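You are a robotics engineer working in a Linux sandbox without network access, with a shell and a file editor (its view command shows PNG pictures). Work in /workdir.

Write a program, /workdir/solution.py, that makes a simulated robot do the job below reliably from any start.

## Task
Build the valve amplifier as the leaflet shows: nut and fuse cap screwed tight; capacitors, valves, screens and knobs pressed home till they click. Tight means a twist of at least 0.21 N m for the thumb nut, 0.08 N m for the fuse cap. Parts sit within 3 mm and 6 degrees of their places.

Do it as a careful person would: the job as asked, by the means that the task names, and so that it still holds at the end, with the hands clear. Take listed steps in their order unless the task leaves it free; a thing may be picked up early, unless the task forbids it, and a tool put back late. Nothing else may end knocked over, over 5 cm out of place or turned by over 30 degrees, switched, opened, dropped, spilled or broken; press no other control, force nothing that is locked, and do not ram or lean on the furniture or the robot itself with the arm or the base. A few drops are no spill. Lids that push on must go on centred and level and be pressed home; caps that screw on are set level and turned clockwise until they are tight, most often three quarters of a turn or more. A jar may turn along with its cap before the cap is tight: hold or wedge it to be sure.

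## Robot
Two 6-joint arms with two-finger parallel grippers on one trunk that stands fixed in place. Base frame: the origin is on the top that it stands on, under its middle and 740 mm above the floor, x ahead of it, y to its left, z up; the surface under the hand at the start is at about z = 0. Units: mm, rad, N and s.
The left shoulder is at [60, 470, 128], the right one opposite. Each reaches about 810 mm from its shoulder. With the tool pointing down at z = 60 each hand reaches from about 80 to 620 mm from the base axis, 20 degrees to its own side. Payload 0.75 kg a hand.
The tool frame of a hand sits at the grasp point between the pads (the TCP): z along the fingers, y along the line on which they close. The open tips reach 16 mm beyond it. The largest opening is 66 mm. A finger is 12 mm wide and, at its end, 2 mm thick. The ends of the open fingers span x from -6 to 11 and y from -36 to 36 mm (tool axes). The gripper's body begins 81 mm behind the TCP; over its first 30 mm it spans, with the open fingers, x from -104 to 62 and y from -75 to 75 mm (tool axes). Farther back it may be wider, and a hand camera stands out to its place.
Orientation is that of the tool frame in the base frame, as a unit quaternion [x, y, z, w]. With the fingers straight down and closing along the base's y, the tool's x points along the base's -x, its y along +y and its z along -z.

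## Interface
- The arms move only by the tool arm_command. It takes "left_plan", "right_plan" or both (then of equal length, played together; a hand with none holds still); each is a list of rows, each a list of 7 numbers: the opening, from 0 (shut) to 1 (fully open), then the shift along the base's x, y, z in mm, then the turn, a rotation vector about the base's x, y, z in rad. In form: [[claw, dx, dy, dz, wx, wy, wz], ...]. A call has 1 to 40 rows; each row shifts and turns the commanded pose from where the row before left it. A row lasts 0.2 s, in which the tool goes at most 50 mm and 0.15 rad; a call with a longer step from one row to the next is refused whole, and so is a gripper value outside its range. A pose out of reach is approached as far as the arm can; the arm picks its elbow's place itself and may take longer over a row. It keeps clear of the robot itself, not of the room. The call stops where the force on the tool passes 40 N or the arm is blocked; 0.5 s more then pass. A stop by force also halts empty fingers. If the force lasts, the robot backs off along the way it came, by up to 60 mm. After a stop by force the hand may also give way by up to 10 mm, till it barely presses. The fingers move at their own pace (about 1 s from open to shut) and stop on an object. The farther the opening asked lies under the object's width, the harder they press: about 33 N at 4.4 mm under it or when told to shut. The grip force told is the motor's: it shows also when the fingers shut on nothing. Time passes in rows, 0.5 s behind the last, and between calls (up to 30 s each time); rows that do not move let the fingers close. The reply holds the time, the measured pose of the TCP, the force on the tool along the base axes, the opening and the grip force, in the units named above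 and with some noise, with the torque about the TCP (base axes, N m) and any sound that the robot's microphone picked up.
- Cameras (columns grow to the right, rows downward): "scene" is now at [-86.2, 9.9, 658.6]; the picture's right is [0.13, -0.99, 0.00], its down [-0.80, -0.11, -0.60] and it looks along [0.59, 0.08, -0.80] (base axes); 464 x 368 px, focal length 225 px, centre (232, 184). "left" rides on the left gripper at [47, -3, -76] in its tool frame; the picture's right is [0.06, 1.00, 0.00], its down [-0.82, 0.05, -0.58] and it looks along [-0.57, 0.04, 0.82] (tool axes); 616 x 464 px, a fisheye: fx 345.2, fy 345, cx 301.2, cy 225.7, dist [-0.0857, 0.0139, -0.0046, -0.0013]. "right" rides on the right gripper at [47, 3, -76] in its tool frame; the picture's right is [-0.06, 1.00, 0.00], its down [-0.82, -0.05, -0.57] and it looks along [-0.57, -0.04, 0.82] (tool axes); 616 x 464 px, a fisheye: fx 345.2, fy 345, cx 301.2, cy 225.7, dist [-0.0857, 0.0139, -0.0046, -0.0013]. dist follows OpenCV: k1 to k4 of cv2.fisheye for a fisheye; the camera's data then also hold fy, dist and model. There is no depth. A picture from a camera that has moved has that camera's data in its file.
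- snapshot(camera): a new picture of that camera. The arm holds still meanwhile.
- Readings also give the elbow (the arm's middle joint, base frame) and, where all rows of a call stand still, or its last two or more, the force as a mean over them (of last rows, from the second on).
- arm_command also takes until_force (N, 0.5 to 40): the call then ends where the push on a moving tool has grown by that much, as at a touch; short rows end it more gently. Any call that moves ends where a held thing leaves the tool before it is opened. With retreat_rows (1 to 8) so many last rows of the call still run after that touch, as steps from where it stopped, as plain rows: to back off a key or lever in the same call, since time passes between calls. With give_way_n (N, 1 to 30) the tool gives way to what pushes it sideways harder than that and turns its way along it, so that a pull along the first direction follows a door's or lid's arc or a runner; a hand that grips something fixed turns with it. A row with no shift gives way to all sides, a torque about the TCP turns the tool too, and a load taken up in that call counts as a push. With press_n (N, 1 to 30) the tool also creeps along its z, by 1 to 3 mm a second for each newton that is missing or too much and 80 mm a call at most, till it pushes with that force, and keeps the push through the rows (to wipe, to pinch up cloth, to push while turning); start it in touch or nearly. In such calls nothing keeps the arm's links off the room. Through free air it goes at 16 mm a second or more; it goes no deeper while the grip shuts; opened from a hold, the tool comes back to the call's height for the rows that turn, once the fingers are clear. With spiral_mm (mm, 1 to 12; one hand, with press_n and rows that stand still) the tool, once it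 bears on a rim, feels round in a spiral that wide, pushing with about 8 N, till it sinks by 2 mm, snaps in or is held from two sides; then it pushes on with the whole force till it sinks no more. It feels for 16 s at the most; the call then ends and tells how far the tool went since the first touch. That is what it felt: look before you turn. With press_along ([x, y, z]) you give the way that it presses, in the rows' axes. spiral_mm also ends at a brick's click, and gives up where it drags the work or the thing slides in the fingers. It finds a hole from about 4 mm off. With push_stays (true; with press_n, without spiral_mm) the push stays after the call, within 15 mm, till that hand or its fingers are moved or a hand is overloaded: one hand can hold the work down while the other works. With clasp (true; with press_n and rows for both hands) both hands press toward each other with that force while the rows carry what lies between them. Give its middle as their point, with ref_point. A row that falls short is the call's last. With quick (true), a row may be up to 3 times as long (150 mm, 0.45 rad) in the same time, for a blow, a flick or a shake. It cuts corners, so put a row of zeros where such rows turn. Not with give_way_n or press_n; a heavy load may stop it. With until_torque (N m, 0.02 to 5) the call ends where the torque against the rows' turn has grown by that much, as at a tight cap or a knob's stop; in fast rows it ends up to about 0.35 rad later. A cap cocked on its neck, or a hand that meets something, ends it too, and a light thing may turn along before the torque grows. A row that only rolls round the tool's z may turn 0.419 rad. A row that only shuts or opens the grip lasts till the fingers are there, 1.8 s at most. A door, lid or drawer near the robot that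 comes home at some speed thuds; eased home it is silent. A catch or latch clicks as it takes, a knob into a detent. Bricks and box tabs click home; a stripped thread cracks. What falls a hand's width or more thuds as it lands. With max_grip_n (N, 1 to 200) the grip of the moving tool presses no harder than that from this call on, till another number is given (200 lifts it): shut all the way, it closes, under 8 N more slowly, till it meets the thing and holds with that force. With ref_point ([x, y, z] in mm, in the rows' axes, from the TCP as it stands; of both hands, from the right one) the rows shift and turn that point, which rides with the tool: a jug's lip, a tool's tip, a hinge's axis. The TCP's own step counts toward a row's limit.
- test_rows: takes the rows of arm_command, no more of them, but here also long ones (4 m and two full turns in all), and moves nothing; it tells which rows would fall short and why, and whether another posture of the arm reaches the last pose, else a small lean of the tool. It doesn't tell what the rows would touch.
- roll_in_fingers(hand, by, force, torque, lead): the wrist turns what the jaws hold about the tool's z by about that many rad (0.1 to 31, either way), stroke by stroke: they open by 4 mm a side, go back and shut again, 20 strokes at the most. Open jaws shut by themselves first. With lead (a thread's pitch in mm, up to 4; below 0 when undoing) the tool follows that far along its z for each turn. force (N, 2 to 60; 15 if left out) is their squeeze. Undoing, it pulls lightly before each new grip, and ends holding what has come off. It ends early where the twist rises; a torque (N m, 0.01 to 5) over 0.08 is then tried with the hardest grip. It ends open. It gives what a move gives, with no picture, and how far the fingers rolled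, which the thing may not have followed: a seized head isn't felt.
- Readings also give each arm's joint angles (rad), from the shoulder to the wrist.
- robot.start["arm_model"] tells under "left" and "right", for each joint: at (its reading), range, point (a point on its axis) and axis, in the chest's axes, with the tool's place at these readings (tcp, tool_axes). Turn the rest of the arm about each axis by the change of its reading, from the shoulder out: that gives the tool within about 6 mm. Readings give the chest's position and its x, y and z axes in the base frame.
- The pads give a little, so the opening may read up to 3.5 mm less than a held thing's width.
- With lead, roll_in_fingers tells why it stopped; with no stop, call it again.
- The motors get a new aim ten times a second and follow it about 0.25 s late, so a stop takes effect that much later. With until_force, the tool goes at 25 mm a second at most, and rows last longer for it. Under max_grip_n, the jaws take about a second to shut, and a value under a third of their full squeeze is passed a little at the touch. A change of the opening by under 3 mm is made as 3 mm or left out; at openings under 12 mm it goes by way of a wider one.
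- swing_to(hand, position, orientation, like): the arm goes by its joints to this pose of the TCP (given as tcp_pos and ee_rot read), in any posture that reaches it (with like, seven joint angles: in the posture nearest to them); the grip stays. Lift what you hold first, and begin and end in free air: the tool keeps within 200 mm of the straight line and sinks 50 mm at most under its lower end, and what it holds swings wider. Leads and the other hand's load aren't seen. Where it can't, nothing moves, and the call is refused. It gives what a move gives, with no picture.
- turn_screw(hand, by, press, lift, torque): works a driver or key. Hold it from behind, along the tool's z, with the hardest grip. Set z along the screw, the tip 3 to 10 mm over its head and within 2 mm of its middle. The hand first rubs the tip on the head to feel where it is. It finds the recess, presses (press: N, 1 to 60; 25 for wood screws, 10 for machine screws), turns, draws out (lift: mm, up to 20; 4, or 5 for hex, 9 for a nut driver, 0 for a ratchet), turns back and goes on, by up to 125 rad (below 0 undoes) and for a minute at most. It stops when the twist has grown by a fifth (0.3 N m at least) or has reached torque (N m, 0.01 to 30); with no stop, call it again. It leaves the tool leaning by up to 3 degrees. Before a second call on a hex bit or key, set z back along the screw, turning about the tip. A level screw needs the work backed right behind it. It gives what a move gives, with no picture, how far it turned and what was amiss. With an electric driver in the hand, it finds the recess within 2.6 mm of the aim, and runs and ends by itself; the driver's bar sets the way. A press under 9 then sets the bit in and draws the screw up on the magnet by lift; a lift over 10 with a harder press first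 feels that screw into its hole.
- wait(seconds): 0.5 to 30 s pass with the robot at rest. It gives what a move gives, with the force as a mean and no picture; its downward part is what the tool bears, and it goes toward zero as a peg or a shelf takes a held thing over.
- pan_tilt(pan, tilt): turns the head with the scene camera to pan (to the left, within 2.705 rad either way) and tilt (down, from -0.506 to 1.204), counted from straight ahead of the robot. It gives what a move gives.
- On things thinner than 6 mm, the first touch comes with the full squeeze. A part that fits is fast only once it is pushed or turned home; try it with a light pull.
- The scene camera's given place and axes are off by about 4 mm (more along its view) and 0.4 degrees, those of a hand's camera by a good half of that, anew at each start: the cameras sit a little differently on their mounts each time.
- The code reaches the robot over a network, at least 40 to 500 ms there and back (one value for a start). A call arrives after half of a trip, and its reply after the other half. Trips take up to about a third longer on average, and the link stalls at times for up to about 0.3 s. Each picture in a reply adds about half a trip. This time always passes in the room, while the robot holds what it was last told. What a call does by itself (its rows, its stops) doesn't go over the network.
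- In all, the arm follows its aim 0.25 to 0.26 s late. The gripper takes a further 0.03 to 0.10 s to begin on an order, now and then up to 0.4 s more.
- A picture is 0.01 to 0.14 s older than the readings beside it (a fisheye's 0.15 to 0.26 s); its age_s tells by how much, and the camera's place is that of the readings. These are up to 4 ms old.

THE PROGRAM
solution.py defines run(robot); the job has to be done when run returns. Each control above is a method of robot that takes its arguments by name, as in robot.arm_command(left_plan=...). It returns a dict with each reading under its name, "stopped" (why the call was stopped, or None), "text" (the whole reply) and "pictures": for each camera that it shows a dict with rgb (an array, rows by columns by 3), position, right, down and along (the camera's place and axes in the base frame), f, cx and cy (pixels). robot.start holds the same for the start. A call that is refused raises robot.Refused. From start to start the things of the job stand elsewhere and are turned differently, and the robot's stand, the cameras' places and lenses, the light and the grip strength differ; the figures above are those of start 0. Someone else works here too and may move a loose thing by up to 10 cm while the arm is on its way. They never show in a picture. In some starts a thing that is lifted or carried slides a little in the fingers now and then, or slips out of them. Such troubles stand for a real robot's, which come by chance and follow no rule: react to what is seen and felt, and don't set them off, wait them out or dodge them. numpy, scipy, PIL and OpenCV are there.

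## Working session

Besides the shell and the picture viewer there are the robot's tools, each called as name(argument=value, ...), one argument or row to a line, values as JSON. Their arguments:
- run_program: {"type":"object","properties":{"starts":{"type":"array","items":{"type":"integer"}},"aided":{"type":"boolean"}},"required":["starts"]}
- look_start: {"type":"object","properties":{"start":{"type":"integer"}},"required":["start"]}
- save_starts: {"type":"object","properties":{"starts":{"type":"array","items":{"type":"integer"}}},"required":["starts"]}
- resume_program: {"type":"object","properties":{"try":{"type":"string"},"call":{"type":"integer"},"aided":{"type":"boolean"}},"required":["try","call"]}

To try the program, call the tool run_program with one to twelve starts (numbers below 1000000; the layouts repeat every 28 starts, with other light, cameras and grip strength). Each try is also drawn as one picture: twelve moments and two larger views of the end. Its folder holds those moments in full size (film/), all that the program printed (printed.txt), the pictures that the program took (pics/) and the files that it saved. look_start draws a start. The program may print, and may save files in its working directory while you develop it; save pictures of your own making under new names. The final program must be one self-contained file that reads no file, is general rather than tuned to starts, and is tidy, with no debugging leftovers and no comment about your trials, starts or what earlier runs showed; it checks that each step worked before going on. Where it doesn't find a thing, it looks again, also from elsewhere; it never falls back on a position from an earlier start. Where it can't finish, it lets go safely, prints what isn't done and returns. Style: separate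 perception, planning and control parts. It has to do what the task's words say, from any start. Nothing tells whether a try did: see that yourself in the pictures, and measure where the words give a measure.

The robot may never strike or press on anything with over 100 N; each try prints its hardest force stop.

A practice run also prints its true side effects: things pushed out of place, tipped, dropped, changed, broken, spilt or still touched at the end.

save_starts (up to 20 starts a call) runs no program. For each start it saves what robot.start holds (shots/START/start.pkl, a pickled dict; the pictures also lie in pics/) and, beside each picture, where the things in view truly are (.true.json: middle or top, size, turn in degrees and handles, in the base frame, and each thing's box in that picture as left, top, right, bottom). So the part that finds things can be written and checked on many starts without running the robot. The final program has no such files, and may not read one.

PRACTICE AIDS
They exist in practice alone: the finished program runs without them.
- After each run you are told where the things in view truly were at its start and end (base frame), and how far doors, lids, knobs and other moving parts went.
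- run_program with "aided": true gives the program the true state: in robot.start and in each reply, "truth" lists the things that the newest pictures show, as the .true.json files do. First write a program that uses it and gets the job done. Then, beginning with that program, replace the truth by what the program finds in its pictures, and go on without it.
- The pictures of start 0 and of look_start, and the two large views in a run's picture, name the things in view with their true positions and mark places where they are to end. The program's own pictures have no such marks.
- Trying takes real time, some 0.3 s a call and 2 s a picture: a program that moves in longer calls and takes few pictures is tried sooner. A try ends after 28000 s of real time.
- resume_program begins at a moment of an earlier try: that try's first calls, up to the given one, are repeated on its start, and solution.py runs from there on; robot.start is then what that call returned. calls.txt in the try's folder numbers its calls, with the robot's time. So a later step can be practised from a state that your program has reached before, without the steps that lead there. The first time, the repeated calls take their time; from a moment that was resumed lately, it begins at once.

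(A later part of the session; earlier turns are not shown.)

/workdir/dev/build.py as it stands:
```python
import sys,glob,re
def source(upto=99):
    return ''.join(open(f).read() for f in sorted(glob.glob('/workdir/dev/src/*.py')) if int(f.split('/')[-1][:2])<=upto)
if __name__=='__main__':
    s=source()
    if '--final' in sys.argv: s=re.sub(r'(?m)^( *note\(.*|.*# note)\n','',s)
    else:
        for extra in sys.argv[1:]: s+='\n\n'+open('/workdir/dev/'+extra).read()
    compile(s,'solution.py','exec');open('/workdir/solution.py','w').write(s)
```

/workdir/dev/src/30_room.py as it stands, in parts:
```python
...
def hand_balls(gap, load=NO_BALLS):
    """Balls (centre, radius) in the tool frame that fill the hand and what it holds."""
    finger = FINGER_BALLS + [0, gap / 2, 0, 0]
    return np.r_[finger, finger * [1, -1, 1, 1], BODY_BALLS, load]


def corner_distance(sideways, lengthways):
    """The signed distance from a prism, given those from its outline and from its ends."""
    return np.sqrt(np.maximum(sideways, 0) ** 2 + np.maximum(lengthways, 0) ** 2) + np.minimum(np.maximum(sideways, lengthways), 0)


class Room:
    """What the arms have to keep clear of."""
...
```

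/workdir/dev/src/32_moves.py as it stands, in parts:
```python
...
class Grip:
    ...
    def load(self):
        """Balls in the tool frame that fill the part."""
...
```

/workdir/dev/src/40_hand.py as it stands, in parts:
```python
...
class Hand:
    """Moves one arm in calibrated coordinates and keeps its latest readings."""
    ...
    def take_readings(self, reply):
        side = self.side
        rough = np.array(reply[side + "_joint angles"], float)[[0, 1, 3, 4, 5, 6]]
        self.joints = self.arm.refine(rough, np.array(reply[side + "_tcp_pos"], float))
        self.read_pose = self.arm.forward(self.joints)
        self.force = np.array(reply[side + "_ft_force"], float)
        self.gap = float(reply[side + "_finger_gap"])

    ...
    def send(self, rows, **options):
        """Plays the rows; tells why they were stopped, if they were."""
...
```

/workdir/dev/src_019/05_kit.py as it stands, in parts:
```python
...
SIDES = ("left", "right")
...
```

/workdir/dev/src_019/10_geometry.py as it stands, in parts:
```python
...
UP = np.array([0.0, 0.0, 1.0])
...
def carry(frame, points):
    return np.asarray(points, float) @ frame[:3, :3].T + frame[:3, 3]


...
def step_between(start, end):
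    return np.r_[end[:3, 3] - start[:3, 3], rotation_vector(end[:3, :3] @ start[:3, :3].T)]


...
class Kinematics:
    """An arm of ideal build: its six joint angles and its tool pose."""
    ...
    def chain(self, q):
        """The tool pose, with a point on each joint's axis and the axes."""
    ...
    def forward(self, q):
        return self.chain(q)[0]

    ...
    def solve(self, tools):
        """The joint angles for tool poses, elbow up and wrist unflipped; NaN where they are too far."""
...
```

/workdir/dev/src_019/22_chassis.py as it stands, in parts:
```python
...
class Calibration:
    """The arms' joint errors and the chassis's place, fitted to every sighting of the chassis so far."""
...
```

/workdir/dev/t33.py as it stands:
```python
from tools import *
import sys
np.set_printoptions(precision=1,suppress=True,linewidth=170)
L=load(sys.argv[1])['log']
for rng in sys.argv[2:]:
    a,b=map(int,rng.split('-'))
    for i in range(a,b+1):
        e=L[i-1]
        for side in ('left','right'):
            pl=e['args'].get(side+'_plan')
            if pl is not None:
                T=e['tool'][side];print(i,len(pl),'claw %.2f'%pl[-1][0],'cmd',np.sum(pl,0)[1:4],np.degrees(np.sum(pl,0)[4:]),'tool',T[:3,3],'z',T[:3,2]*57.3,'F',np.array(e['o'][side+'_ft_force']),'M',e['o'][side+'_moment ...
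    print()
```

```bash
cd /workdir/dev; cat > t91.py <<'E'
"""replay of the aim; prints the events after which the aim is off"""
from lib import *
import glob,types
np.set_printoptions(precision=1,suppress=True,linewidth=170)
ev={}
for d in sorted(glob.glob('/workdir/runs/'+sys.argv[1]+'*')):
    run=d.split('/')[-1];D,C,room,_=None,None,None,None
    D=load(run);L=D['log'];C=Calibration();s=int(run.split('start')[1])
    rig=types.SimpleNamespace(calibration=C,latched=True,robot=types.SimpleNamespace(start=L[0]['o']))
    H={side:Hand(rig,side) for side in SIDES};hist={side:[] for side in SIDES};first={s:True for s in SIDES}
    for n,e in enumerate(L,1):
        for side in SIDES:
            pl=e['args'].get(side+'_plan')
            if pl is None: continue
            h=H[side]
            def call(control,**a):
                h.take_readings(e['o']);return dict(text=e['text'],stopped=e['o']['stopped'])
            rig.call=call
            h.send([r.astype(float) for r in pl],**{k:v for k,v in e['args'].items() if 'plan' not in k})
            if first[side]: h.aim=h.arm.forward(h.arm.solve(h.parking));first[side]=False
            kind='press' if 'press_n' in e['args'] else 'line_t' if 'torque grew' in e['text'] else 'line' if "row's line" in e['text'] else 'blocked' if 'blocked' in e['text'] else 'reach' if 'out of reach' in e['text'] else 'stop' if e['o']['stopped'] else None
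            if kind: hist[side].append((n,kind))
            elif len(pl)>8 and not np.abs(pl[-2:,1:]).any():
                q=h.arm.solve(h.aim)
                if not np.isnan(q).any(): hist[side].append((n,step_between(h.arm.forward(q-h.strain),h.read_pose)*[1,1,1,57.3,57.3,57.3],np.hypot(*(h.read_pose[:2,3]-h.arm.shoulder[:2]))))
    for side in SIDES:
        last=None;acc=[]
        def flush():
            if len(acc)>=3: ev.setdefault(last[1] if last else 'start',[]).append((run[-3:],last and last[0],len(acc),np.median([a[1] for a in acc],0),acc))
        for x in hist[side]:
            if isinstance(x[1],str): flush();last=x;acc=[]
            else: acc.append(x)
        flush()
for k,v in ev.items():
    M=np.array([x[3] for x in v]);print(k,len(v),'median',np.median(M,0),'absmax',np.abs(M).max(0),'p90',np.percentile(np.abs(M),90,axis=0))
    for x in v:
        if np.abs(x[3][:3]).max()>8 or np.abs(x[3][3:]).max()>3: print('    ',*x[:4])
A=np.array([[a[2],*a[1]] for x in ev['start'] for a in x[4]])
for lo in range(100,800,100):
    m=(A[:,0]>=lo)&(A[:,0]<lo+100)
    if m.any(): print(lo,m.sum(),np.percentile(A[m,3],[0,10,50,90,100]))
E
OMP_NUM_THREADS=1 python3 t91.py 024 2>&1 | tail -70
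```

```text
start 24 median [-1.   0.4 -3.4  0.3  0.8 -0. ] absmax [3.  3.4 6.8 1.5 1.5 0.4] p90 [1.8 2.5 6.4 1.1 1.4 0.2]
line 121 median [ 0.7 -0.1 -3.2  0.2  1.1  0.1] absmax [11.3 11.7 18.4  3.1  3.2  1.9] p90 [4.8 5.2 9.3 2.5 1.9 0.9]
     321 109 12 [  2.2  -3.  -10.2  -1.    1.1  -0.3]
     321 399 5 [  1.1   1.1 -10.3  -0.    0.4   0.7]
     322 584 3 [ 1.  -0.6 -2.2  3.1  0.1  0.8]
     322 101 10 [-3.8 -1.  -9.4  0.2  1.2 -0. ]
     322 770 10 [  2.2   8.4 -10.3   0.1   1.1   1.9]
     323 415 10 [  7.4   7.  -11.   -0.9   1.2   0.1]
     323 688 5 [10.4  7.8 -0.7 -0.1  1.3  0.1]
     323 761 3 [ 8.1  8.2 -3.8 -0.5  1.   0.3]
     323 774 6 [11.3  8.5 -2.  -1.2  1.  -0. ]
     324 297 6 [ -2.    1.  -18.4  -2.5   0.9   0.1]
     324 386 3 [ 0.6  3.7  2.3 -3.1  1.  -0.5]
     324 439 6 [  0.9   3.9 -11.7  -1.2   3.2   1. ]
     324 709 3 [0.9 8.1 1.1 0.5 1.9 1.3]
     324 772 3 [ 0.6  9.  -6.5 -1.2 -0.2  1.3]
     324 818 14 [ 4.6 11.7 -8.7 -1.9  2.9  1.5]
     327 103 3 [ -0.7  -0.8 -16.7  -1.2  -0.   -0.2]
     327 821 4 [-5.2 -2.5 -9.8 -0.6  1.6  0.6]
     330 173 8 [ -3.    4.1 -12.2   2.5   0.8  -0.4]
     330 398 5 [-3.  -1.9 -8.2  1.7  0.6  0.9]
     331 665 6 [-2.2 -2.3 -9.3 -1.7  1.6 -0.1]
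     333 463 5 [-0.2 -0.7 -8.6  0.8  1.1  0.6]
     335 454 11 [  4.8  -2.5 -14.    1.8   0.7  -0.1]
     341 109 11 [-2.4 -0.  -9.3 -1.2  1.4  0.1]
press 14 median [ -2.6   0.6 -24.    1.4   1.4  -0.1] absmax [ 7.9  5.1 31.4  2.7  1.9  1.1] p90 [ 5.3  3.9 26.1  2.3  1.8  0.6]
     321 716 8 [ -1.7   5.1 -24.1   2.3   1.4  -0.1]
     322 674 3 [ -3.    0.9 -23.3   0.5   1.7   0. ]
     323 643 16 [ -4.2   1.  -25.3   2.1   1.8  -0.3]
     323 1017 4 [ -7.9  -1.  -17.4  -1.8   1.6   1.1]
     323 1039 6 [ 1.1 -2.  -9.7 -1.   0.6 -0.2]
     324 643 7 [  2.7   4.4 -24.8   2.7   1.    0.5]
     327 630 3 [  1.2   1.5 -20.    1.8   0.3  -0.2]
     330 690 3 [ -2.4   0.3 -19.9   2.2   1.4  -0.4]
     330 789 9 [  0.4   1.9 -26.5   2.3   0.6  -0.2]
     331 586 3 [ -4.6  -2.6 -31.4   1.1   1.9  -0. ]
     333 583 3 [ -4.7  -2.3 -24.1  -0.9   1.9  -0.1]
     335 683 3 [ -2.8  -1.  -16.5  -0.4   0.9   0.1]
     341 616 8 [  4.8   2.5 -23.9   1.9   0.3  -0.3]
     346 570 5 [ -5.5  -1.2 -24.4   0.9   1.4  -0.6]
line_t 15 median [-1.1  0.2 -0.2  0.2  0.5  0.2] absmax [ 2.4  2.6 11.2  1.9  2.2  0.9] p90 [2.1 1.8 8.5 1.5 1.5 0.7]
     331 262 5 [-1.9 -0.1 -8.7  1.5  0.5  0.1]
     335 299 8 [ 0.8 -0.9 -8.   1.6  0.4 -0.1]
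     346 198 9 [ -2.    0.2 -11.2   1.2   0.7   0.5]
reach 4 median [-1.3 -1.2 -1.8 -0.7  0.7 -0.1] absmax [ 4.3  3.  24.9  1.1  1.8  1.1] p90 [ 3.7  2.7 19.3  1.   1.5  0.8]
     327 766 5 [ 4.3  1.6 24.9  0.7  0.6  1.1]
blocked 1 median [ 0.3 -2.4 -2.6 -0.8  0.7  0.1] absmax [0.3 2.4 2.6 0.8 0.7 0.1] p90 [0.3 2.4 2.6 0.8 0.7 0.1]
stop 1 median [ 0.4 -1.6  9.3 -0.3  0.1  0.3] absmax [0.4 1.6 9.3 0.3 0.1 0.3] p90 [0.4 1.6 9.3 0.3 0.1 0.3]
     346 463 3 [ 0.4 -1.6  9.3 -0.3  0.1  0.3]
100 15 [-0.6  1.1  3.5  7.4  7.9]
200 78 [-5.3 -3.1  2.5  6.4  8.3]
300 113 [-8.7 -7.6 -0.9  2.3  5.8]
400 146 [-14.5 -10.6  -5.1  -1.2   4.2]
500 83 [-14.4 -11.8  -8.2  -4.1  -0.7]
600 10 [-13.7 -13.  -10.9  -7.1  -2.2]
```

```bash
cd /workdir/dev; sed -i 's/np.hypot(\*(h.read_pose\[:2,3\]-h.arm.shoulder\[:2\]))))/np.hypot(*(h.read_pose[:2,3]-h.arm.shoulder[:2])),q-h.strain-h.joints,h.arm.weight_torques(*h.arm.chain(h.joints)),h.strain\/h.play,h.joints,run,side))/' t91.py; cat >> t91.py <<'E'
S=[a for x in ev['start'] for a in x[4]];np.set_printoptions(precision=3)
Y=np.degrees([a[3] for a in S]);W=np.array([a[4] for a in S]);ST=np.array([a[5] for a in S]);Q=np.array([a[6] for a in S])
for j in range(6):
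    for name,X in (('c',np.c_[np.ones(len(Y))]),('w',W[:,j:j+1]),('c,w',np.c_[np.ones(len(Y)),W[:,j]]),('c,w,s',np.c_[np.ones(len(Y)),W[:,j],ST[:,j]])):
        b=np.linalg.lstsq(X,Y[:,j],rcond=None)[0];print(j,name,b,'rms %.3f'%np.std(Y[:,j]-X@b),'W range',np.percentile(W[:,j],[5,95]))
E
OMP_NUM_THREADS=1 python3 t91.py 024 2>&1 | tail -24
```

```text
0 c [0.024] rms 0.505 W range [0. 0.]
0 w [0.] rms 0.505 W range [0. 0.]
0 c,w [0.024 0.   ] rms 0.505 W range [0. 0.]
0 c,w,s [ 0.027  0.    -0.037] rms 0.504 W range [0. 0.]
1 c [-0.491] rms 0.745 W range [1.558 7.83 ]
1 w [-0.108] rms 0.651 W range [1.558 7.83 ]
1 c,w [ 0.619 -0.212] rms 0.618 W range [1.558 7.83 ]
1 c,w,s [ 0.537 -0.19  -0.1  ] rms 0.613 W range [1.558 7.83 ]
2 c [0.215] rms 0.953 W range [2.605 3.355]
2 w [0.076] rms 0.951 W range [2.605 3.355]
2 c,w [-1.706  0.651] rms 0.943 W range [2.605 3.355]
2 c,w,s [-1.66   0.636 -0.01 ] rms 0.943 W range [2.605 3.355]
3 c [0.021] rms 0.985 W range [-0.409  0.361]
3 w [-1.648] rms 0.928 W range [-0.409  0.361]
3 c,w [-0.004 -1.649] rms 0.928 W range [-0.409  0.361]
3 c,w,s [-0.007 -1.727 -0.031] rms 0.928 W range [-0.409  0.361]
4 c [-0.795] rms 0.890 W range [-0.33   0.282]
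4 w [0.282] rms 0.897 W range [-0.33   0.282]
4 c,w [-0.816 -0.652] rms 0.884 W range [-0.33   0.282]
4 c,w,s [-0.88  -1.014 -0.162] rms 0.873 W range [-0.33   0.282]
5 c [-0.015] rms 0.977 W range [-0.  0.]
5 w [-2.223e+15] rms 0.955 W range [-0.  0.]
5 c,w [-0.015  0.   ] rms 0.977 W range [-0.  0.]
5 c,w,s [ 0.025  0.    -0.227] rms 0.951 W range [-0.  0.]
```

```bash
cd /workdir/dev; cat >> t91.py <<'E'
rows=[];ys=[]
segs=[x[4] for k in ('start','line','line_t') for x in ev[k] if len(x[4])>=5]
for seg in segs:
    X=[];Yv=[]
    for a in seg:
        arm=Kinematics(a[8]);T,pts,ax=arm.chain(a[6]);J=np.c_[np.cross(ax,T[:3,3]-pts),ax*200].T
        X.append(np.c_[J*np.radians(a[4]),J*np.radians(a[5])*0+J*np.radians(1)*a[5]]);Yv.append(-a[1]*[1,1,1,200/57.3,200/57.3,200/57.3])
    X=np.array(X);Yv=np.array(Yv);rows.append((X-X.mean(0)).reshape(-1,12));ys.append((Yv-Yv.mean(0)))
X=np.concatenate(rows);Yv=np.concatenate(ys);print('n',len(Yv),'before',Yv.std(0))
for cols in ([1],[1,2],[1,2,3,4],[1,2,3,4,6,7,8,9,10,11]):
    b=np.linalg.lstsq(X[:,cols],Yv.ravel(),rcond=None)[0];r=(Yv.ravel()-X[:,cols]@b).reshape(-1,6);print(cols,b,r.std(0),np.percentile(np.abs(r[:,2]),[90,99]))
E
OMP_NUM_THREADS=1 python3 t91.py 024 2>&1 | tail -5
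```

```text
n 936 before [1.658 1.853 4.883 3.28  2.587 1.294]
[1] [-0.193] [1.518 1.623 2.935 2.776 2.37  1.294] [3.947 9.515]
[1, 2] [-0.179 -0.115] [1.514 1.46  2.931 2.74  2.377 1.294] [3.977 9.614]
[1, 2, 3, 4] [-0.18  -0.128 -0.806 -0.253] [1.497 1.446 2.958 2.704 2.32  1.303] [4.09  9.697]
[1, 2, 3, 4, 6, 7, 8, 9, 10, 11] [-0.158 -0.159 -0.882 -0.391 -0.1   -0.22  -0.13  -0.035 -0.027 -0.037] [1.452 1.414 2.694 2.609 2.306 1.289] [3.632 7.399]
```

```bash
cd /workdir/dev; show(){ awk -v a=$2 -v b=$3 '{n=substr($1,2)+0; if(n>=a&&n<=b) print}' /workdir/runs/024_start$1/notes.txt | grep -v -E "\] gap |changed by as much|torque grew" | sed -E 's/ +/ /g; s/\[ /[/g; s/ \]/]/g' | cut -c1-170; }; declare -f show > show.sh; show 330 812 836; python3 t33.py 024_start330 824-829 | cut -c1-170; echo; show 346 455 466;  python3 t33.py 024_start346 460-464 | cut -c1-170
```

```text
[813 1636s] peck [0.6 0. -6.] [-0.4 0.] [1. -2.3 3.6] 26.90
[814 1637s] down [0.6 0. 1.9] [-5.4 12.2 6.1] 26.90
[815 1639s] push 8 [0.2 -0.1 1.8] [-2.5 8.7 16.3] 26.90
[816 1641s] heard: snap
[816 1641s] push 14 [0.1 0.3 -0.9] [-0.7 1.6 22.5] 27.30
[821 1647s] ===== screen V2
[824 1655s] look valve screen lying fit 0.89 view 1.00 way 0.79 2.79 moved [-1.4 -0.9 0.] turn 9.21
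[824 1655s] plan right -55 23.94 16.00 [502.7 -291.4 14.5] [1. -0.2 0.] -> (([60., 140., 26.]), 'standing')
[827 1664s] stopped in row 5 (right hand): the force on the tool passed its limit at 40 N (the readings are from after the stop); the commanded pose is now the me
[830 1670s] stopped in row 5 (right hand): the arm was blocked (hand on something outside); the commanded pose is now the measured one
[830 1670s] settled 4 [2.2 -8.1 -7.6] [-3.4 1.7 -4.8]
[830 1670s] TROUBLE the right hand does not get where it is to be
[835 1678s] look valve screen lying fit 0.93 view 1.00 way 2.79 3.00 moved [0.4 0.2 0.] turn 0.75
[835 1678s] plan right -61 24.01 16.00 [503.2 -291.2 14.5] [1. -0.2 0.] -> (([60., 140., 26.]), 'standing')
[836 1684s] settled 0 [-0.4 1.1 -3.7] [0.6 -0. 0.6]
825 17 claw 0.68 cmd [ 80.6 -22.3 -41.4] [12.6 33.8  4.7] tool [ 521.5 -285.5   70.7] z [-30.2  14.  -46.6] F [-18.6  -8.3  15.3] M [1.25, -1.89, 0.2] gap 44.5 {}
826 7 claw 0.68 cmd [ -7.8 -10.7  -1.9] [-5.1  0.6 -5.2] tool [ 512.1 -286.7   67.1] z [-30.2  12.5 -47.1] F [ 2.8  0.7 17.1] M [1.14, -1.43, 0.48] gap 44.5 {}
827 5 claw 0.68 cmd [  1.   -8.5 -25.3] [-1.7  2.9 -1.9] tool [ 512.8 -287.3   64.6] z [-30.8  12.6 -46.6] F [13.1  2.9  1.7] M [0.14, -0.17, 0.1] gap 44.5 {}
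828 6 claw 0.68 cmd [  1.3  -9.2 -19.1] [-3.3  2.  -4.4] tool [ 512.3 -287.6   64.1] z [-31.1  12.4 -46.5] F [-13.7  -3.3  12.3] M [1.0, -1.46, 0.34] gap 44.5 {}
829 6 claw 0.68 cmd [ 2.4 -7.4 -9.6] [-2.8  0.7 -4.2] tool [ 513.1 -287.3   63.4] z [-30.8  12.5 -46.7] F [-24.9  -5.4  17.6] M [1.36, -2.63, 0.69] gap 44.5 {}


[455 919s] settled 4 [0.1 1.1 -0.9] [0.1 0.1 -0.2]
[456 921s] first [-0.4 -0.3 -1.] [0.7 2.2 3.1]
[458 924s] peck [1.3 1.7 -7.4] [0. -0.7] [1. 3.6 5.9] 16.80
[459 925s] down [1.9 3. -1.1] [-3.8 -6.5 0.8] 16.80
[460 927s] push 8 [0.5 1.1 -5.4] [4.8 10.8 9.2] 16.80
[461 930s] push 14 [0.7 0.9 -5.7] [6.2 16.7 18.5] 16.80
[462 932s] push 20 [0.9 0.7 -5.9] [4.5 11.6 21.8] 16.60
[463 933s] heard: snap | stopped in row 7 (right hand): the force on the tool passed its limit at 40 N (the readings are from after the stop); the commanded pose
[463 933s] push 26 [0.1 0.7 -7.6] [0.4 2.9 0.5] 16.60
460 7 claw 0.00 cmd [ -2.7  -7.9 -16.7] [-2.6  0.9  0.2] tool [268.2  63.5  71.1] z [  3.5   8.9 -56.5] F [ 4.8 10.8  9.2] M [-0.04, -0.05, -0.01] gap 16.8 {}
461 8 claw 0.00 cmd [ -1.5  -4.4 -14.5] [-1.4  0.6 -0.3] tool [268.4  63.3  70.8] z [  3.6   8.9 -56.5] F [ 6.2 16.7 18.5] M [-0.11, 0.15, 0.0] gap 16.8 {}
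462 7 claw 0.00 cmd [ -1.6  -4.4 -10.4] [-1.5  0.6  0.2] tool [268.6  63.1  70.6] z [  3.6   9.  -56.5] F [ 4.5 11.6 21.8] M [0.27, -0.1, 0.02] gap 16.6 {}
463 7 claw 0.00 cmd [ -2.   -4.5 -10. ] [-1.4  0.6  0.1] tool [267.8  63.1  68.9] z [  3.5   8.8 -56.5] F [0.4 2.9 0.5] M [-0.23, -0.1, 0.01] gap 16.6 {}
464 4 claw 0.00 cmd [2.5 1.7 6.1] [ 1.  -1.  -0.6] tool [267.6  63.1  68.9] z [  3.7   8.8 -56.5] F [-0.2  1.9 -2.1] M [-0.11, 0.28, 0.04] gap 16.6 {}
```

```bash
cd /workdir/dev; . ./show.sh; show 324 255 312; echo; show 330 122 150
```

```text
[257 582s] search fuse cap 150 [(([43.6, -62.8, 13.5]), 'standing', np.float64(0.52))]
[257 582s] TROUBLE the fuse cap is not where it was
[259 588s] look fuse cap standing fit 0.54 view 1.00 way 0.00 0.00 moved [-0.5 0.7 0.] turn 0.00
[259 588s] plan right 36 16.77 16.00 [43.1 -62.1 13.5] [0. 0. 1.] -> (([140. , -140. , 13.5]), 'standing')
[260 591s] right hand out of reach, approached as far as the arm can: row 4 (row 4: the arm would meet the robot's body; short by 8.0 mm and 0.0 rad)
[261 592s] right hand out of reach, approached as far as the arm can: row 2 (row 2: the arm would meet the robot's body; short by 8.0 mm and 0.017 rad)
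[262 593s] right hand out of reach, approached as far as the arm can: row 1 (row 1: the arm would meet the robot's body; short by 5.0 mm and 0.017 rad)
[263 594s] right hand out of reach, approached as far as the arm can: row 1 (row 1: the arm would meet the robot's body; short by 5.0 mm and 0.017 rad)
[264 595s] right hand out of reach, approached as far as the arm can: row 1 (row 1: the arm would meet the robot's body; short by 5.0 mm and 0.017 rad)
[265 596s] right hand out of reach, approached as far as the arm can: row 1 (row 1: the arm would meet the robot's body; short by 5.0 mm and 0.017 rad)
[265 596s] settled 4 [-1.8 2. -4.6] [1.1 0.6 -0.2]
[266 597s] right hand out of reach, approached as far as the arm can: row 1 (row 1: the arm would meet the robot's body; short by 7.0 mm and 0.017 rad)
[267 598s] right hand out of reach, approached as far as the arm can: row 1 (row 1: the arm would meet the robot's body; short by 7.0 mm and 0.017 rad)
[267 598s] at False [-1.7 2.1 -34.4] [0.5 2.6 -0.1]
[268 599s] right hand out of reach, approached as far as the arm can: row 1 (row 1: the arm would meet the robot's body; short by 7.0 mm and 0.017 rad)
[268 599s] at False [-1.7 2.2 -34.3] [1. 2.9 1.1]
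[269 601s] TROUBLE the fuse cap is not in the fingers
[274 608s] look fuse cap standing fit 0.46 view 1.00 way 0.00 0.00 moved [1. 1.2 0.] turn 0.00
[274 608s] plan right 28 16.82 16.00 [44.1 -60.9 13.5] [0. 0. 1.] -> (([140. , -60. , 13.5]), 'standing')
[275 611s] right hand out of reach, approached as far as the arm can: row 4 (row 4: the arm would meet the robot's body; short by 3.0 mm and 0.0 rad)
[276 612s] right hand out of reach, approached as far as the arm can: row 1 (row 1: the arm would meet the robot's body; short by 3.0 mm and 0.0 rad)
[277 613s] right hand out of reach, approached as far as the arm can: row 2 (row 2: the arm would meet the robot's body; short by 4.0 mm and 0.0 rad)
[278 614s] right hand out of reach, approached as far as the arm can: row 2 (row 2: the arm would meet the robot's body; short by 3.0 mm and 0.0 rad)
[279 616s] right hand out of reach, approached as far as the arm can: row 2 (row 2: the arm would meet the robot's body; short by 3.0 mm and 0.0 rad)
[280 617s] settled 4 [-0.6 2.3 -3.6] [0.2 0.2 0.2]
[281 618s] right hand out of reach, approached as far as the arm can: row 1 (row 1: the arm would meet the robot's body; short by 4.0 mm and 0.0 rad)
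[282 620s] right hand out of reach, approached as far as the arm can: row 1 (row 1: the arm would meet the robot's body; short by 7.0 mm and 0.017 rad)
[282 620s] at False [-0.5 2. -30.7] [-1.3 -3.7 1.2]
[283 621s] right hand out of reach, approached as far as the arm can: row 1 (row 1: the arm would meet the robot's body; short by 7.0 mm and 0.017 rad)
[283 621s] at False [-0.5 1.9 -30.7] [-1.1 -4.1 0.4]
[284 622s] TROUBLE the fuse cap is not in the fingers
[289 629s] look fuse cap standing fit 0.41 view 1.00 way 0.00 0.00 moved [-0.8 0.2 0.] turn 0.00
[289 629s] plan right 43 18.00 16.00 [43.2 -60.7 13.5] [0. 0. 1.] -> (([100. , -180. , 13.5]), 'standing')
[290 633s] settled 0 [1.3 -0.2 -2.2] [-0.5 0.2 0.]
[292 637s] at False [0.1 -0.2 0.3] [-0.5 1.4 2.6]
[293 639s] taken [-6.8 0.2 22.3] [39.4 -0.3 -41.6]
[296 646s] settled 1 [-0.1 0.2 -1.7] [0.3 -0.2 -0.]
[297 649s] touch z off -0.47 [-1.2 -2.6 -0.1]
[301 655s] look fuse cap standing fit 0.66 view 1.00 way 1.00 0.00 moved [-0.2 0.3 0.] turn 0.00
[301 655s] plan right 0 12.13 16.00 [99.3 -180.8 13.5] [0. 0. 1.] -> None
[303 659s] settled 1 [0.6 -1. 1.1] [-0.1 -0.4 0.2]
[305 663s] at False [1. 0.1 0.4] [-0.2 0.5 3.5]
[306 664s] taken [0.1 -1. 24.4] [0.1 0. -57.3]
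[310 672s] in hand 0.74 [-0.6 0.2 -2.5 -0. 0. 0.]
[310 672s] track 0.91 shift [-1. 1.3 1.5]
[311 675s] settled 1 [0.9 -0.1 -0.5] [-0.1 -0.3 0.1]
[312 676s] over [0.5 0.2 8.1] [0.2 0.9 2.9]

[126 272s] look thumb nut standing fit -0.80 view 1.00 way 0.00 0.00 moved [-28. 2.6 0.] turn 0.00
[128 277s] look thumb nut standing fit -0.93 view 1.00 way 0.00 0.00 moved [13.6 6.5 0.] turn 0.00
[133 288s] search thumb nut 150 [(([70. , -33.3, 7.]), 'upside down', np.float64(0.68))]
[133 288s] TROUBLE the thumb nut is not where it was
[133 288s] TROUBLE no thumb nut is to be seen where a hand gets at it
```

```bash
cd /workdir/dev; sed -n 1,53p src/26_parts.py; sed -n 110,271p src/26_parts.py
```

```text
# =====================================================================================================
# Perception: the parts
# =====================================================================================================

def tones(picture):
    """Each pixel's warmth, greenness and lightness, counted from those of the wood around it."""
    r, g, b = np.moveaxis(np.log(picture.smooth), -1, 0)
    values = np.dstack([r - b, g - (r + b) / 2, g])
    small = values[::8, ::8]
    wood = (np.abs(small[..., 0] - 0.7) < 0.35) & (np.abs(small[..., 1] - 0.06) < 0.15) & (small[..., 2] > 3.7)
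    wood &= picture.blocked[::8, ::8] == 0
    usual = np.median(small[wood], 0) if wood.sum() > 25 else np.array([0.65, 0.05, 4.8])
    wood &= np.abs(small[..., 0] - usual[0] + 0.3 * np.maximum(small[..., 2] - usual[2], 0)) < 0.17
    sums = cv2.GaussianBlur(np.dstack([(small - usual) * wood[..., None], wood]).astype(np.float32), (0, 0), 4)
    local = (usual + sums[..., :3] / (sums[..., 3:] + 0.03)).astype(np.float32)
    return values - cv2.resize(local, values.shape[1::-1])


@lru_cache(maxsize=1)
def looks_of(picture):
    """For each look, an image that runs from -1 (unlike it) to 1 (like it); 0 where the view is blocked."""
    warm, green, light = np.moveaxis(tones(picture), -1, 0)
    bright = np.clip(light, 0, 1)
    looks = np.zeros((GLASS + 1,) + warm.shape, np.float32)

    def define(look, *margins):
        looks[look] = np.clip(np.min(margins, 0), -1, 1) * (picture.blocked == 0)

    define(WARM, (warm + light + 0.72) * 2.5)
    define(WOOD, (0.17 - np.abs(warm)) * 10, (0.08 - np.abs(green)) * 20, (light + 0.8) * 4)
    define(BLUE, (-0.255 - green - 0.15 * warm + 0.5 * np.clip(-0.9 - warm, 0, 0.3)) * 9, (-0.4 - warm) * 4)
    define(GREEN, (green - 0.15) * 7, (-0.05 - warm) * 4)
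    define(RED, (-0.17 - green) * 7, (warm + 0.3) * 4)
    define(GREENISH, (green - 0.03) * 9)
    define(REDDISH, (-0.04 - green) * 9)
    define(ORANGE, (warm - 0.25 + 0.6 * bright) * 3.5, (0.17 - green) * 12, (green + 0.15) * 10)
    define(YELLOW, (green + 0.08 * np.clip(warm, 0, 1) - 0.13 + 0.1 * bright) * 9, (warm + 0.8 * bright + 0.05) * 4)
    define(GREY, (-0.23 - warm) * 5, (light + 1.5 * np.minimum(warm + 0.55, 0) + 0.33) * 4, (0.08 - green) * 12, (green + 0.17) * 15)
    define(BRASS, (light - 0.25) * 4, (-0.1 - warm) * 5, np.minimum((green + 0.08) * 15, 0.6))
    define(BAND, np.maximum((green - 0.035) * 14, -0.2), np.maximum((warm + 0.35) * 4, -0.2))
    define(LIT, (light + 0.6) * 2.5)
    define(SHADE, (-0.35 - light) * 2.5)
    define(SMOKY, (-0.2 - warm) * 6, (warm + 0.74) * 8, (0.1 - green) * 12, (green + 0.19) * 15, 1.1 - 2.5 * np.clip(light, 0, 0.6))
    define(DARK, (-0.66 - light - 0.8 * warm) * 3, (warm - light + 0.27) * 4, (0.1 - green) * 10, (green + 0.17) * 15)
    define(SILVER, (-0.3 - warm) * 5, (warm + 1.0) * 6, (0.1 - green) * 12, (green + 0.2) * 15)
    define(SMOKY, np.maximum(looks[SMOKY], looks[DARK]))
    define(BRASS, np.maximum(looks[BRASS], looks[YELLOW]))
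    define(MIRROR, -np.maximum(np.maximum(looks[BLUE], 0.5 * looks[DARK]), 0))
    return looks


        return float(inside + values[met >= MIRROR].sum() / (met >= 0).sum() - 1.5 * spill), float(self.free[met >= 0].mean())


def resting(kind, state, guesses, level=0.0):
    """Feet and axes for rows of (x, y, heading) of a part's middle."""
    if state == LYING:
        axes = np.c_[np.cos(guesses[:, 2]), np.sin(guesses[:, 2]), np.zeros(len(guesses))]
    else:
        axes = np.tile(UP if state == STANDING else -UP, (len(guesses), 1))
    height = level + (kind.radius if state == LYING else kind.height / 2)
    return np.c_[guesses[:, :2], np.full(len(guesses), height)] - axes * kind.height / 2, axes


def fit_resting(picture, kind, state, middle, heading_guess, doubt, level=0.0, rays=500):
    """Fits a part that rests on a level, near a guess of its middle and of its heading (None: any)."""
    size = math.hypot(kind.radius, kind.height / 2)
    turn = 0.0 if state != LYING else doubt / 40
    headings = np.linspace(0, 2 * math.pi, 400) if heading_guess is None else heading_guess + math.pi * np.arange(120)
    guesses = np.random.default_rng(0).normal(size=(len(headings), 3)) * [doubt, doubt, turn] / 2
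    guesses += np.c_[np.tile(middle[:2], (len(headings), 1)), headings]
    middle = np.r_[middle[:2], level + (kind.radius if state == LYING else kind.height / 2)]
    for count, spread in ((400, doubt / 3), (rays, doubt / 16 + 0.4)):
        patch = Patch(picture, middle, size + 3 * spread + 6, count)
        best, value = climb(lambda g: patch.scores(kind, *resting(kind, state, g, level)), guesses,
                            np.array([spread, spread, spread / 25]), 3, 60)
        guesses, middle[:2] = best[None], best[:2]
    feet, axes = resting(kind, state, np.array([best, best + [0, 0, math.pi]]), level)
    lead = np.subtract(*patch.scores(kind, feet, axes))
    index = int(lead < 0)
    part = Part(kind, feet[index], axes[index], *patch.judge(kind, feet[index], axes[index]), abs(lead) / max(value, 1))
    if kind is FUSE_STAND:
        part.fit = min(part.fit, rim_contrast(picture, part))
    return part


def rim_contrast(picture, stand):
    """How clearly the wooden stand's top is lighter than what lies around it."""
    ring = np.array([heading(angle) for angle in np.arange(24) * math.pi / 12])
    inner, outer = (stand.foot + UP * STAND_TOP + (stand.kind.radius + step) * ring for step in (-2, 2))
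    contrast = np.log(sample(picture.smooth, picture.project(inner), 1) / sample(picture.smooth, picture.project(outer), 1))
    free = picture.sees(inner) & picture.sees(outer)
    return float(np.clip(10 * contrast[free, 0], -1, 1).mean()) if free.sum() > 8 else 0.0


def way_round_by_ends(picture, tube):
    """Evidence that a lying capacitor or screen points as its axis says: its metal top mirrors the wood."""
    for sign in (1, -1):
        end = tube.middle + sign * tube.axis * tube.kind.height / 2
        facing = sign * tube.axis @ unit(picture.eye - end)
        points = end + np.array([y * np.cross(UP, tube.axis) + z * UP for y in (-9, -7, 7, 9) for z in (-3, 0, 3)])
        if facing > 0.25:
            seen = sample(looks_of(picture)[WARM], picture.project(points)).mean()
            return sign * seen * min(4 * (facing - 0.25), 1) * min(250 / np.linalg.norm(picture.eye - end), 1)
    return 0.0


def seeds(picture, look, room):
    """Pixels in the middle of patches of a look that lie on the wood, with each patch's half width in mm."""
    looks = looks_of(picture)
    image = cv2.GaussianBlur(np.maximum(looks[look], 0), (0, 0), 1.5)
    depth = cv2.distanceTransform((image > 0.2).astype(np.uint8), cv2.DIST_L2, 3) + image
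    rows, columns = np.nonzero((depth >= cv2.dilate(depth, np.ones((21, 21)))) & (image > 0.3))
    order = np.argsort(-depth[rows, columns])
    pixels = np.c_[columns, rows][order].astype(float)
    spots = picture.on_level(pixels, 15.0)
    distance = np.linalg.norm(spots - picture.eye, axis=1)
    ring = spots[:, None] + 50 * np.array([heading(a) for a in np.arange(16) * math.pi / 8])
    wood = sample(looks[WOOD], picture.project(ring)) * (room.from_furniture(ring) > 10)
    good = (wood.sum(1) > 0.5) & (distance < 450) & room.in_work_area(spots) & ~room.hidden(picture.eye, spots)
    return zip(pixels[good], (depth[rows, columns][order] * distance / picture.focal[0])[good])


def find_loose(picture, room, kinds, any_state=False):
    """Every part of these kinds that the picture seems to show on the table."""
    finds = []
    guises = [(kind, state, *kind.guise(state == STANDING)) for kind in kinds
              for state in ((STANDING, LYING, UPSIDE_DOWN) if any_state else (kind.usually,))]
    for look in sorted({key for _, _, key, _ in guises}, key=lambda look: (look == GREY, look)):
        for pixel, half_width in seeds(picture, look, room):
            ray = picture.rays(pixel)[None]
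            if any(f.fit > 0.4 and cast(f.kind, f.foot[None], f.axis[None], picture.eye, ray, 2)[0, 0] >= 0 for f in finds):
                continue
            for kind, state, _, pieces in (guise for guise in guises if guise[2] == look):
                size = max(radius for *_, radius, shown in pieces if shown in (look, METAL, DARK, BRASS))
                if not 0.3 * size < half_width < 1.35 * size + 2 + (state != LYING) * size * kind.height / 150:
                    continue
                start = picture.on_level(pixel, kind.radius if state == LYING else 0.85 * kind.height)
                find = fit_resting(picture, kind, state, start, None if state == LYING else 0.0,
                                   8 + kind.height / 3 if state == LYING else 4 + size / 2)
                if find.fit > 0.15 and find.view > 0.6 and room.from_furniture(find.core * [1, 1, 0] + UP * 15).min() > kind.radius - 3:
                    finds.append(find)
    return finds


def overlap(a, b):
    """How deep two parts would lie in each other."""
    apart = np.linalg.norm((a.core[:, None] - b.core)[..., :2], axis=-1).min()
    return a.kind.radius + b.kind.radius - apart


def refit(picture, part, doubt, rays=500):
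    """A part fitted anew in a picture, as round as it was, with what the picture tells for that way round."""
    seen = fit_resting(picture, part.kind, part.state, part.middle, part.heading, doubt, part.level, rays)
    seen = seen if seen.axis @ part.axis >= 0 else seen.reversed()
    if seen.state == LYING:
        seen.way_round = way_round_by_ends(picture, seen) * (seen.fit > 0.2) if seen.kind in TUBES else 5 * seen.way_round * max(seen.fit, 0)
    return seen


def seen_close(picture, part):
    """A part fitted anew in a close picture, and turned end for end if that fits better."""
    seen = refit(picture, part, 8, 2000)
    if part.state == LYING:
        seen.way_round = 2 * seen.way_round + min(part.way_round, 1)
        return seen if seen.way_round >= 0 else seen.reversed()
    if part.kind.usually == LYING:
        return max(seen, refit(picture, part.reversed(), 8, 2000), key=lambda fit: fit.fit)
    return seen


def averaged(find, fits, eyes):
    """One pose from a find's fits in several pictures; it fits the worse the less they agree."""
    weights = np.array([(f.view * 250 / max(np.linalg.norm(f.middle - eye), 200)) ** 3 for f, eye in zip(fits, eyes)])
    support = np.array([f.fit for f in fits]) * weights
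    if not (support > 0).any():
        return Part(find.kind, find.foot, find.axis)
    trust = np.maximum(support, 0) ** 2
    axis, middle = unit(trust @ [f.axis for f in fits]), trust @ [f.middle for f in fits] / trust.sum()
    scatter = np.array([np.linalg.norm(f.middle - middle) + 20 * np.linalg.norm(np.cross(f.axis, axis)) for f in fits])
    fit = np.minimum(support, support / (1 + (scatter / 8) ** 4)).sum() / (weights.sum() + 0.3)
    way_round = [f.way_round for f in fits] @ (np.ones(len(fits)) if find.kind in TUBES else weights)
    part = Part(find.kind, middle - axis * find.kind.height / 2, axis, fit, 1.0, way_round)
    return part if way_round >= 0 else part.reversed()


def take_stock(pictures, room, wanted, known=(), any_state=False):
    """The best finds in the pictures for the wanted numbers of each kind, apart from the known parts."""
    candidates = []
    for find in sorted((f for p in pictures for f in find_loose(p, room, wanted, any_state)), key=lambda f: -f.fit):
        if not any(c.kind is find.kind and c.state == find.state and np.linalg.norm(c.middle - find.middle) < 10 for c in candidates):
            candidates.append(find)
    fits, eyes = {find: [] for find in candidates}, {find: [] for find in candidates}
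    for picture in pictures:
        for find in candidates:
            middle = find.middle[None]
            if np.linalg.norm(middle - picture.eye) < 480 and picture.sees(middle)[0] and not room.hidden(picture.eye, middle)[0]:
                fits[find].append(refit(picture, find, 6))
                eyes[find].append(picture.eye)
    chosen = []
    for find in sorted((averaged(c, fits[c], eyes[c]) for c in candidates), key=lambda f: -f.fit):
        lacking = sum(c.kind is find.kind for c in chosen) < wanted[find.kind]
        if lacking and find.fit > 0.15 and all(overlap(find, other) < 8 for other in (*chosen, *known)):
            chosen.append(find)
    return chosen


def bare_cells(picture, cells):
    """Which cells of the table the picture shows as bare wood."""
    rays = cells - picture.eye
    distance = np.linalg.norm(rays, axis=-1)
    wood = sample(cv2.blur(looks_of(picture)[WOOD], (3, 3)), picture.project(cells))
    return (wood > 0.1) & (distance < 650) & (rays[..., 2] < -0.35 * distance)
```

```bash
cd /workdir/dev; cat > t92.py <<'E'
from t68 import *
import glob,re
np.set_printoptions(precision=1,suppress=True,linewidth=170)
P=np.array([(x,y,top/2,*UP,r,top/2) for x,y,r,top in Room.ROBOT_POSTS])
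def dist(pts):
    d=pts[:,None]-P[:,:3];return corner_distance(np.hypot(d[...,0],d[...,1])-P[:,6],np.abs(d[...,2])-P[:,7])
out=[]
for d in sorted(glob.glob('/workdir/runs/0[12]*')):
    run=d.split('/')[-1]
    try: L=load(run)['log']
    except Exception: continue
    for n,e in enumerate(L,1):
        for side in SIDES:
            if side+'_plan' in e['args'] and 'tool' in e:
                q=np.array(e['o'][side+'_joint angles'])[[0,1,3,4,5,6]];T=Kinematics(side).forward(q)
                B=hand_balls(e['o'][side+'_finger_gap']);c=dist(carry(T,B[:,:3]))-B[:,3:]
                i,j=np.unravel_index(c.argmin(),c.shape);hit="robot's body" in e['text']
                cb=c[28:];i2,j2=np.unravel_index(cb.argmin(),cb.shape)
                if hit: print(run,n,'min %.0f ball %d post %d'%(c.min(),i,j),'body %.0f ball %s post %d'%(cb.min(),B[28+i2],j2),T[:3,3],re.findall('short by [\d.]+',e['text'])[:1])
                else: out.append((cb.min(),c[:28].min(),run,n,i2,j2))
out.sort();print(*[(round(o[0]),round(o[1]),o[2][:3]+o[2][9:],o[3],int(o[4]),int(o[5])) for o in out[:40]])
out.sort(key=lambda o:o[1]);print(*[(round(o[0]),round(o[1]),o[2][:3]+o[2][9:],o[3]) for o in out[:10]])
E
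OMP_NUM_THREADS=1 python3 t92.py 2>&1 | tail -50
```

```text
015_start108 771 min -17 ball 38 post 5 body -17 ball [ 50.   0. -83.  13.] post 5 [163.9 388.6  99. ] ['short by 4.0']
015_start108 780 min -14 ball 38 post 5 body -14 ball [ 50.   0. -83.  13.] post 5 [160.2 381.4 100.3] ['short by 7.0']
015_start108 782 min -15 ball 38 post 5 body -15 ball [ 50.   0. -83.  13.] post 5 [159.3 382.3  99. ] ['short by 4.0']
015_start108 783 min -15 ball 38 post 5 body -15 ball [ 50.   0. -83.  13.] post 5 [159.3 382.3  99. ] ['short by 4.0']
015_start108 784 min -15 ball 38 post 5 body -15 ball [ 50.   0. -83.  13.] post 5 [159.3 382.3  99.3] ['short by 4.0']
015_start108 785 min -15 ball 38 post 5 body -15 ball [ 50.   0. -83.  13.] post 5 [159.4 382.2  99. ] ['short by 4.0']
015_start108 786 min -15 ball 38 post 5 body -15 ball [ 50.   0. -83.  13.] post 5 [159.4 382.2  99. ] ['short by 5.0']
015_start108 787 min -15 ball 38 post 5 body -15 ball [ 50.   0. -83.  13.] post 5 [159.4 382.2  99. ] ['short by 4.0']
015_start108 788 min -15 ball 38 post 5 body -15 ball [ 50.   0. -83.  13.] post 5 [159.4 382.2  99. ] ['short by 4.0']
015_start108 795 min -16 ball 38 post 5 body -16 ball [ 50.   0. -83.  13.] post 5 [171.8 396.2 102.6] ['short by 8.0']
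015_start108 797 min -17 ball 38 post 5 body -17 ball [ 50.   0. -83.  13.] post 5 [171.2 397.5 101.3] ['short by 13.0']
015_start108 798 min -17 ball 38 post 5 body -17 ball [ 50.   0. -83.  13.] post 5 [171.2 397.5 101.3] ['short by 4.0']
015_start108 799 min -16 ball 38 post 5 body -16 ball [ 50.   0. -83.  13.] post 5 [171.5 397.3 101.3] ['short by 4.0']
015_start108 800 min -17 ball 38 post 5 body -17 ball [ 50.   0. -83.  13.] post 5 [171.  397.6 100.7] ['short by 4.0']
015_start108 801 min -17 ball 38 post 5 body -17 ball [ 50.   0. -83.  13.] post 5 [171.  397.6 100.7] ['short by 4.0']
015_start108 802 min -17 ball 38 post 5 body -17 ball [ 50.   0. -83.  13.] post 5 [171.  397.6 100.7] ['short by 4.0']
015_start108 803 min -17 ball 38 post 5 body -17 ball [ 50.   0. -83.  13.] post 5 [171.  397.6 100.7] ['short by 4.0']
015_start116 487 min 2 ball 33 post 5 body 2 ball [  9. -60. -91.  19.] post 5 [217.8 492.3  49. ] ['short by 11.0']
015_start116 488 min 2 ball 33 post 5 body 2 ball [  9. -60. -91.  19.] post 5 [217.4 492.4  48.5] ['short by 4.0']
015_start116 489 min 2 ball 33 post 5 body 2 ball [  9. -60. -91.  19.] post 5 [217.4 492.4  48.5] ['short by 3.0']
015_start116 504 min 3 ball 33 post 5 body 3 ball [  9. -60. -91.  19.] post 5 [217.  492.5  50.3] ['short by 4.0']
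015_start116 505 min 3 ball 33 post 5 body 3 ball [  9. -60. -91.  19.] post 5 [217.4 492.5  48.9] ['short by 6.0']
015_start116 506 min 3 ball 33 post 5 body 3 ball [  9. -60. -91.  19.] post 5 [216.8 492.6  48.6] ['short by 3.0']
015_start116 521 min 2 ball 33 post 5 body 2 ball [  9. -60. -91.  19.] post 5 [217.6 491.9  50.4] ['short by 4.0']
015_start116 522 min 1 ball 33 post 5 body 1 ball [  9. -60. -91.  19.] post 5 [217.3 492.6  49.1] ['short by 6.0']
015_start116 523 min 1 ball 33 post 5 body 1 ball [  9. -60. -91.  19.] post 5 [217.4 492.5  49. ] ['short by 3.0']
024_start324 260 min -1 ball 1 post 0 body 46 ball [ 50.   0. -83.  13.] post 1 [ 52.4 -56.1  54.7] ['short by 8.0']
024_start324 261 min -1 ball 1 post 0 body 45 ball [ 50.   0. -83.  13.] post 1 [ 51.5 -57.1  52.7] ['short by 8.0']
024_start324 262 min -1 ball 1 post 0 body 45 ball [ 50.   0. -83.  13.] post 1 [ 51.5 -57.1  52.7] ['short by 5.0']
024_start324 263 min -1 ball 1 post 0 body 45 ball [ 50.   0. -83.  13.] post 1 [ 51.6 -56.9  52.7] ['short by 5.0']
024_start324 264 min -1 ball 1 post 0 body 45 ball [ 50.   0. -83.  13.] post 1 [ 51.5 -57.5  52.6] ['short by 5.0']
024_start324 265 min -1 ball 1 post 0 body 45 ball [ 50.   0. -83.  13.] post 1 [ 51.5 -57.5  52.6] ['short by 5.0']
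024_start324 266 min -1 ball 1 post 0 body 45 ball [ 50.   0. -83.  13.] post 1 [ 51.5 -57.5  52.6] ['short by 7.0']
024_start324 267 min -1 ball 1 post 0 body 45 ball [ 50.   0. -83.  13.] post 1 [ 51.5 -57.5  52.6] ['short by 7.0']
024_start324 268 min -1 ball 1 post 0 body 45 ball [ 50.   0. -83.  13.] post 1 [ 51.5 -57.5  52.6] ['short by 7.0']
024_start324 275 min 0 ball 1 post 0 body 34 ball [ 50.   0. -83.  13.] post 2 [ 46.4 -57.5  54.6] ['short by 3.0']
024_start324 276 min 0 ball 1 post 0 body 33 ball [ 50.   0. -83.  13.] post 2 [ 46.1 -57.5  54. ] ['short by 3.0']
024_start324 277 min -1 ball 1 post 0 body 32 ball [ 50.   0. -83.  13.] post 2 [ 45.7 -56.5  53.7] ['short by 4.0']
024_start324 278 min -1 ball 1 post 0 body 32 ball [ 50.   0. -83.  13.] post 2 [ 45.7 -56.5  53.7] ['short by 3.0']
024_start324 279 min -1 ball 1 post 0 body 32 ball [ 50.   0. -83.  13.] post 2 [ 45.8 -55.9  53.5] ['short by 3.0']
024_start324 281 min -1 ball 1 post 0 body 32 ball [ 50.   0. -83.  13.] post 2 [ 45.6 -55.8  53.6] ['short by 4.0']
024_start324 282 min -2 ball 1 post 0 body 32 ball [ 50.   0. -83.  13.] post 2 [ 45.7 -55.5  53.9] ['short by 7.0']
024_start324 283 min -2 ball 1 post 0 body 31 ball [ 50.   0. -83.  13.] post 2 [ 44.8 -55.5  53.9] ['short by 7.0']
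024_start327 231 min 30 ball 1 post 5 body 31 ball [ 50.   0. -83.  13.] post 5 [160.  360.2  92.3] ['short by 10.0']
024_start327 236 min 23 ball 1 post 5 body 34 ball [ 50.   0. -83.  13.] post 5 [146.5 355.7  57.3] ['short by 3.0']
024_start327 239 min 17 ball 1 post 3 body 34 ball [ 50.   0. -83.  13.] post 5 [147.3 358.3  41.2] ['short by 7.0']
024_start327 240 min 17 ball 1 post 3 body 34 ball [ 50.   0. -83.  13.] post 5 [147.3 358.3  41.2] ['short by 3.0']
024_start327 241 min 17 ball 1 post 3 body 34 ball [ 50.   0. -83.  13.] post 5 [147.4 358.4  41.2] ['short by 3.0']
(-35, 75, '015105', 738, 17, 5) (-31, 67, '015105', 757, 17, 5) (-31, 76, '015105', 755, 17, 5) (-29, 10, '015101', 91, 10, 6) (-29, 63, '015105', 740, 17, 5) (-25, 17, '015101', 52, 10, 5) (-19, -12, '015108', 807, 10, 5) (-17, -9, '015108', 775, 10, 5) (-17, -2, '015108', 804, 10, 5) (-17, -10, '015108', 806, 10, 5) (-17, -1, '015108', 772, 10, 5) (-17, -8, '015108', 774, 10, 5) (-15, 27, '015105', 379, 16, 6) (-15, -10, '015108', 791, 10, 5) (-14, -10, '015108', 792, 10, 5) (-14, -2, '015108', 789, 10, 5) (-14, 87, '01123', 176, 13, 6) (-11, 85, '015105', 745, 17, 5) (-11, 1, '015101', 770, 9, 5) (-11, 83, '015105', 749, 17, 5) (-11, 84, '015105', 747, 17, 5) (-10, 83, '015105', 746, 17, 5) (-10, 89, '015105', 744, 17, 5) (-10, 86, '015105', 766, 17, 5) (-9, 86, '015105', 750, 17, 5) (-9, 87, '015105', 763, 17, 5) (-9, 88, '015105', 764, 17, 5) (-8, 91, '015105', 743, 17, 5) (-8, 93, '015105', 762, 17, 5) (-8, 89, '015105', 767, 17, 5) (-8, 91, '015105', 742, 17, 5) (-8, 26, '015101', 767, 9, 5) (-8, 93, '015105', 760, 17, 5) (-7, 6, '015101', 769, 9, 5) (-7, 35, '015101', 58, 10, 5) (-7, 95, '015105', 759, 17, 5) (-6, 6, '015101', 753, 9, 5) (-6, 94, '015105', 761, 17, 5) (-6, 35, '015101', 54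, 10, 5) (-5, 35, '015101', 55, 10, 5)
(-19, -12, '015108', 807) (-17, -10, '015108', 806) (-14, -10, '015108', 792) (-15, -10, '015108', 791) (-17, -9, '015108', 775) (-17, -8, '015108', 774) (31, -3, '024324', 286) (-17, -2, '015108', 804) (-14, -2, '015108', 789) (-17, -1, '015108', 772)
```

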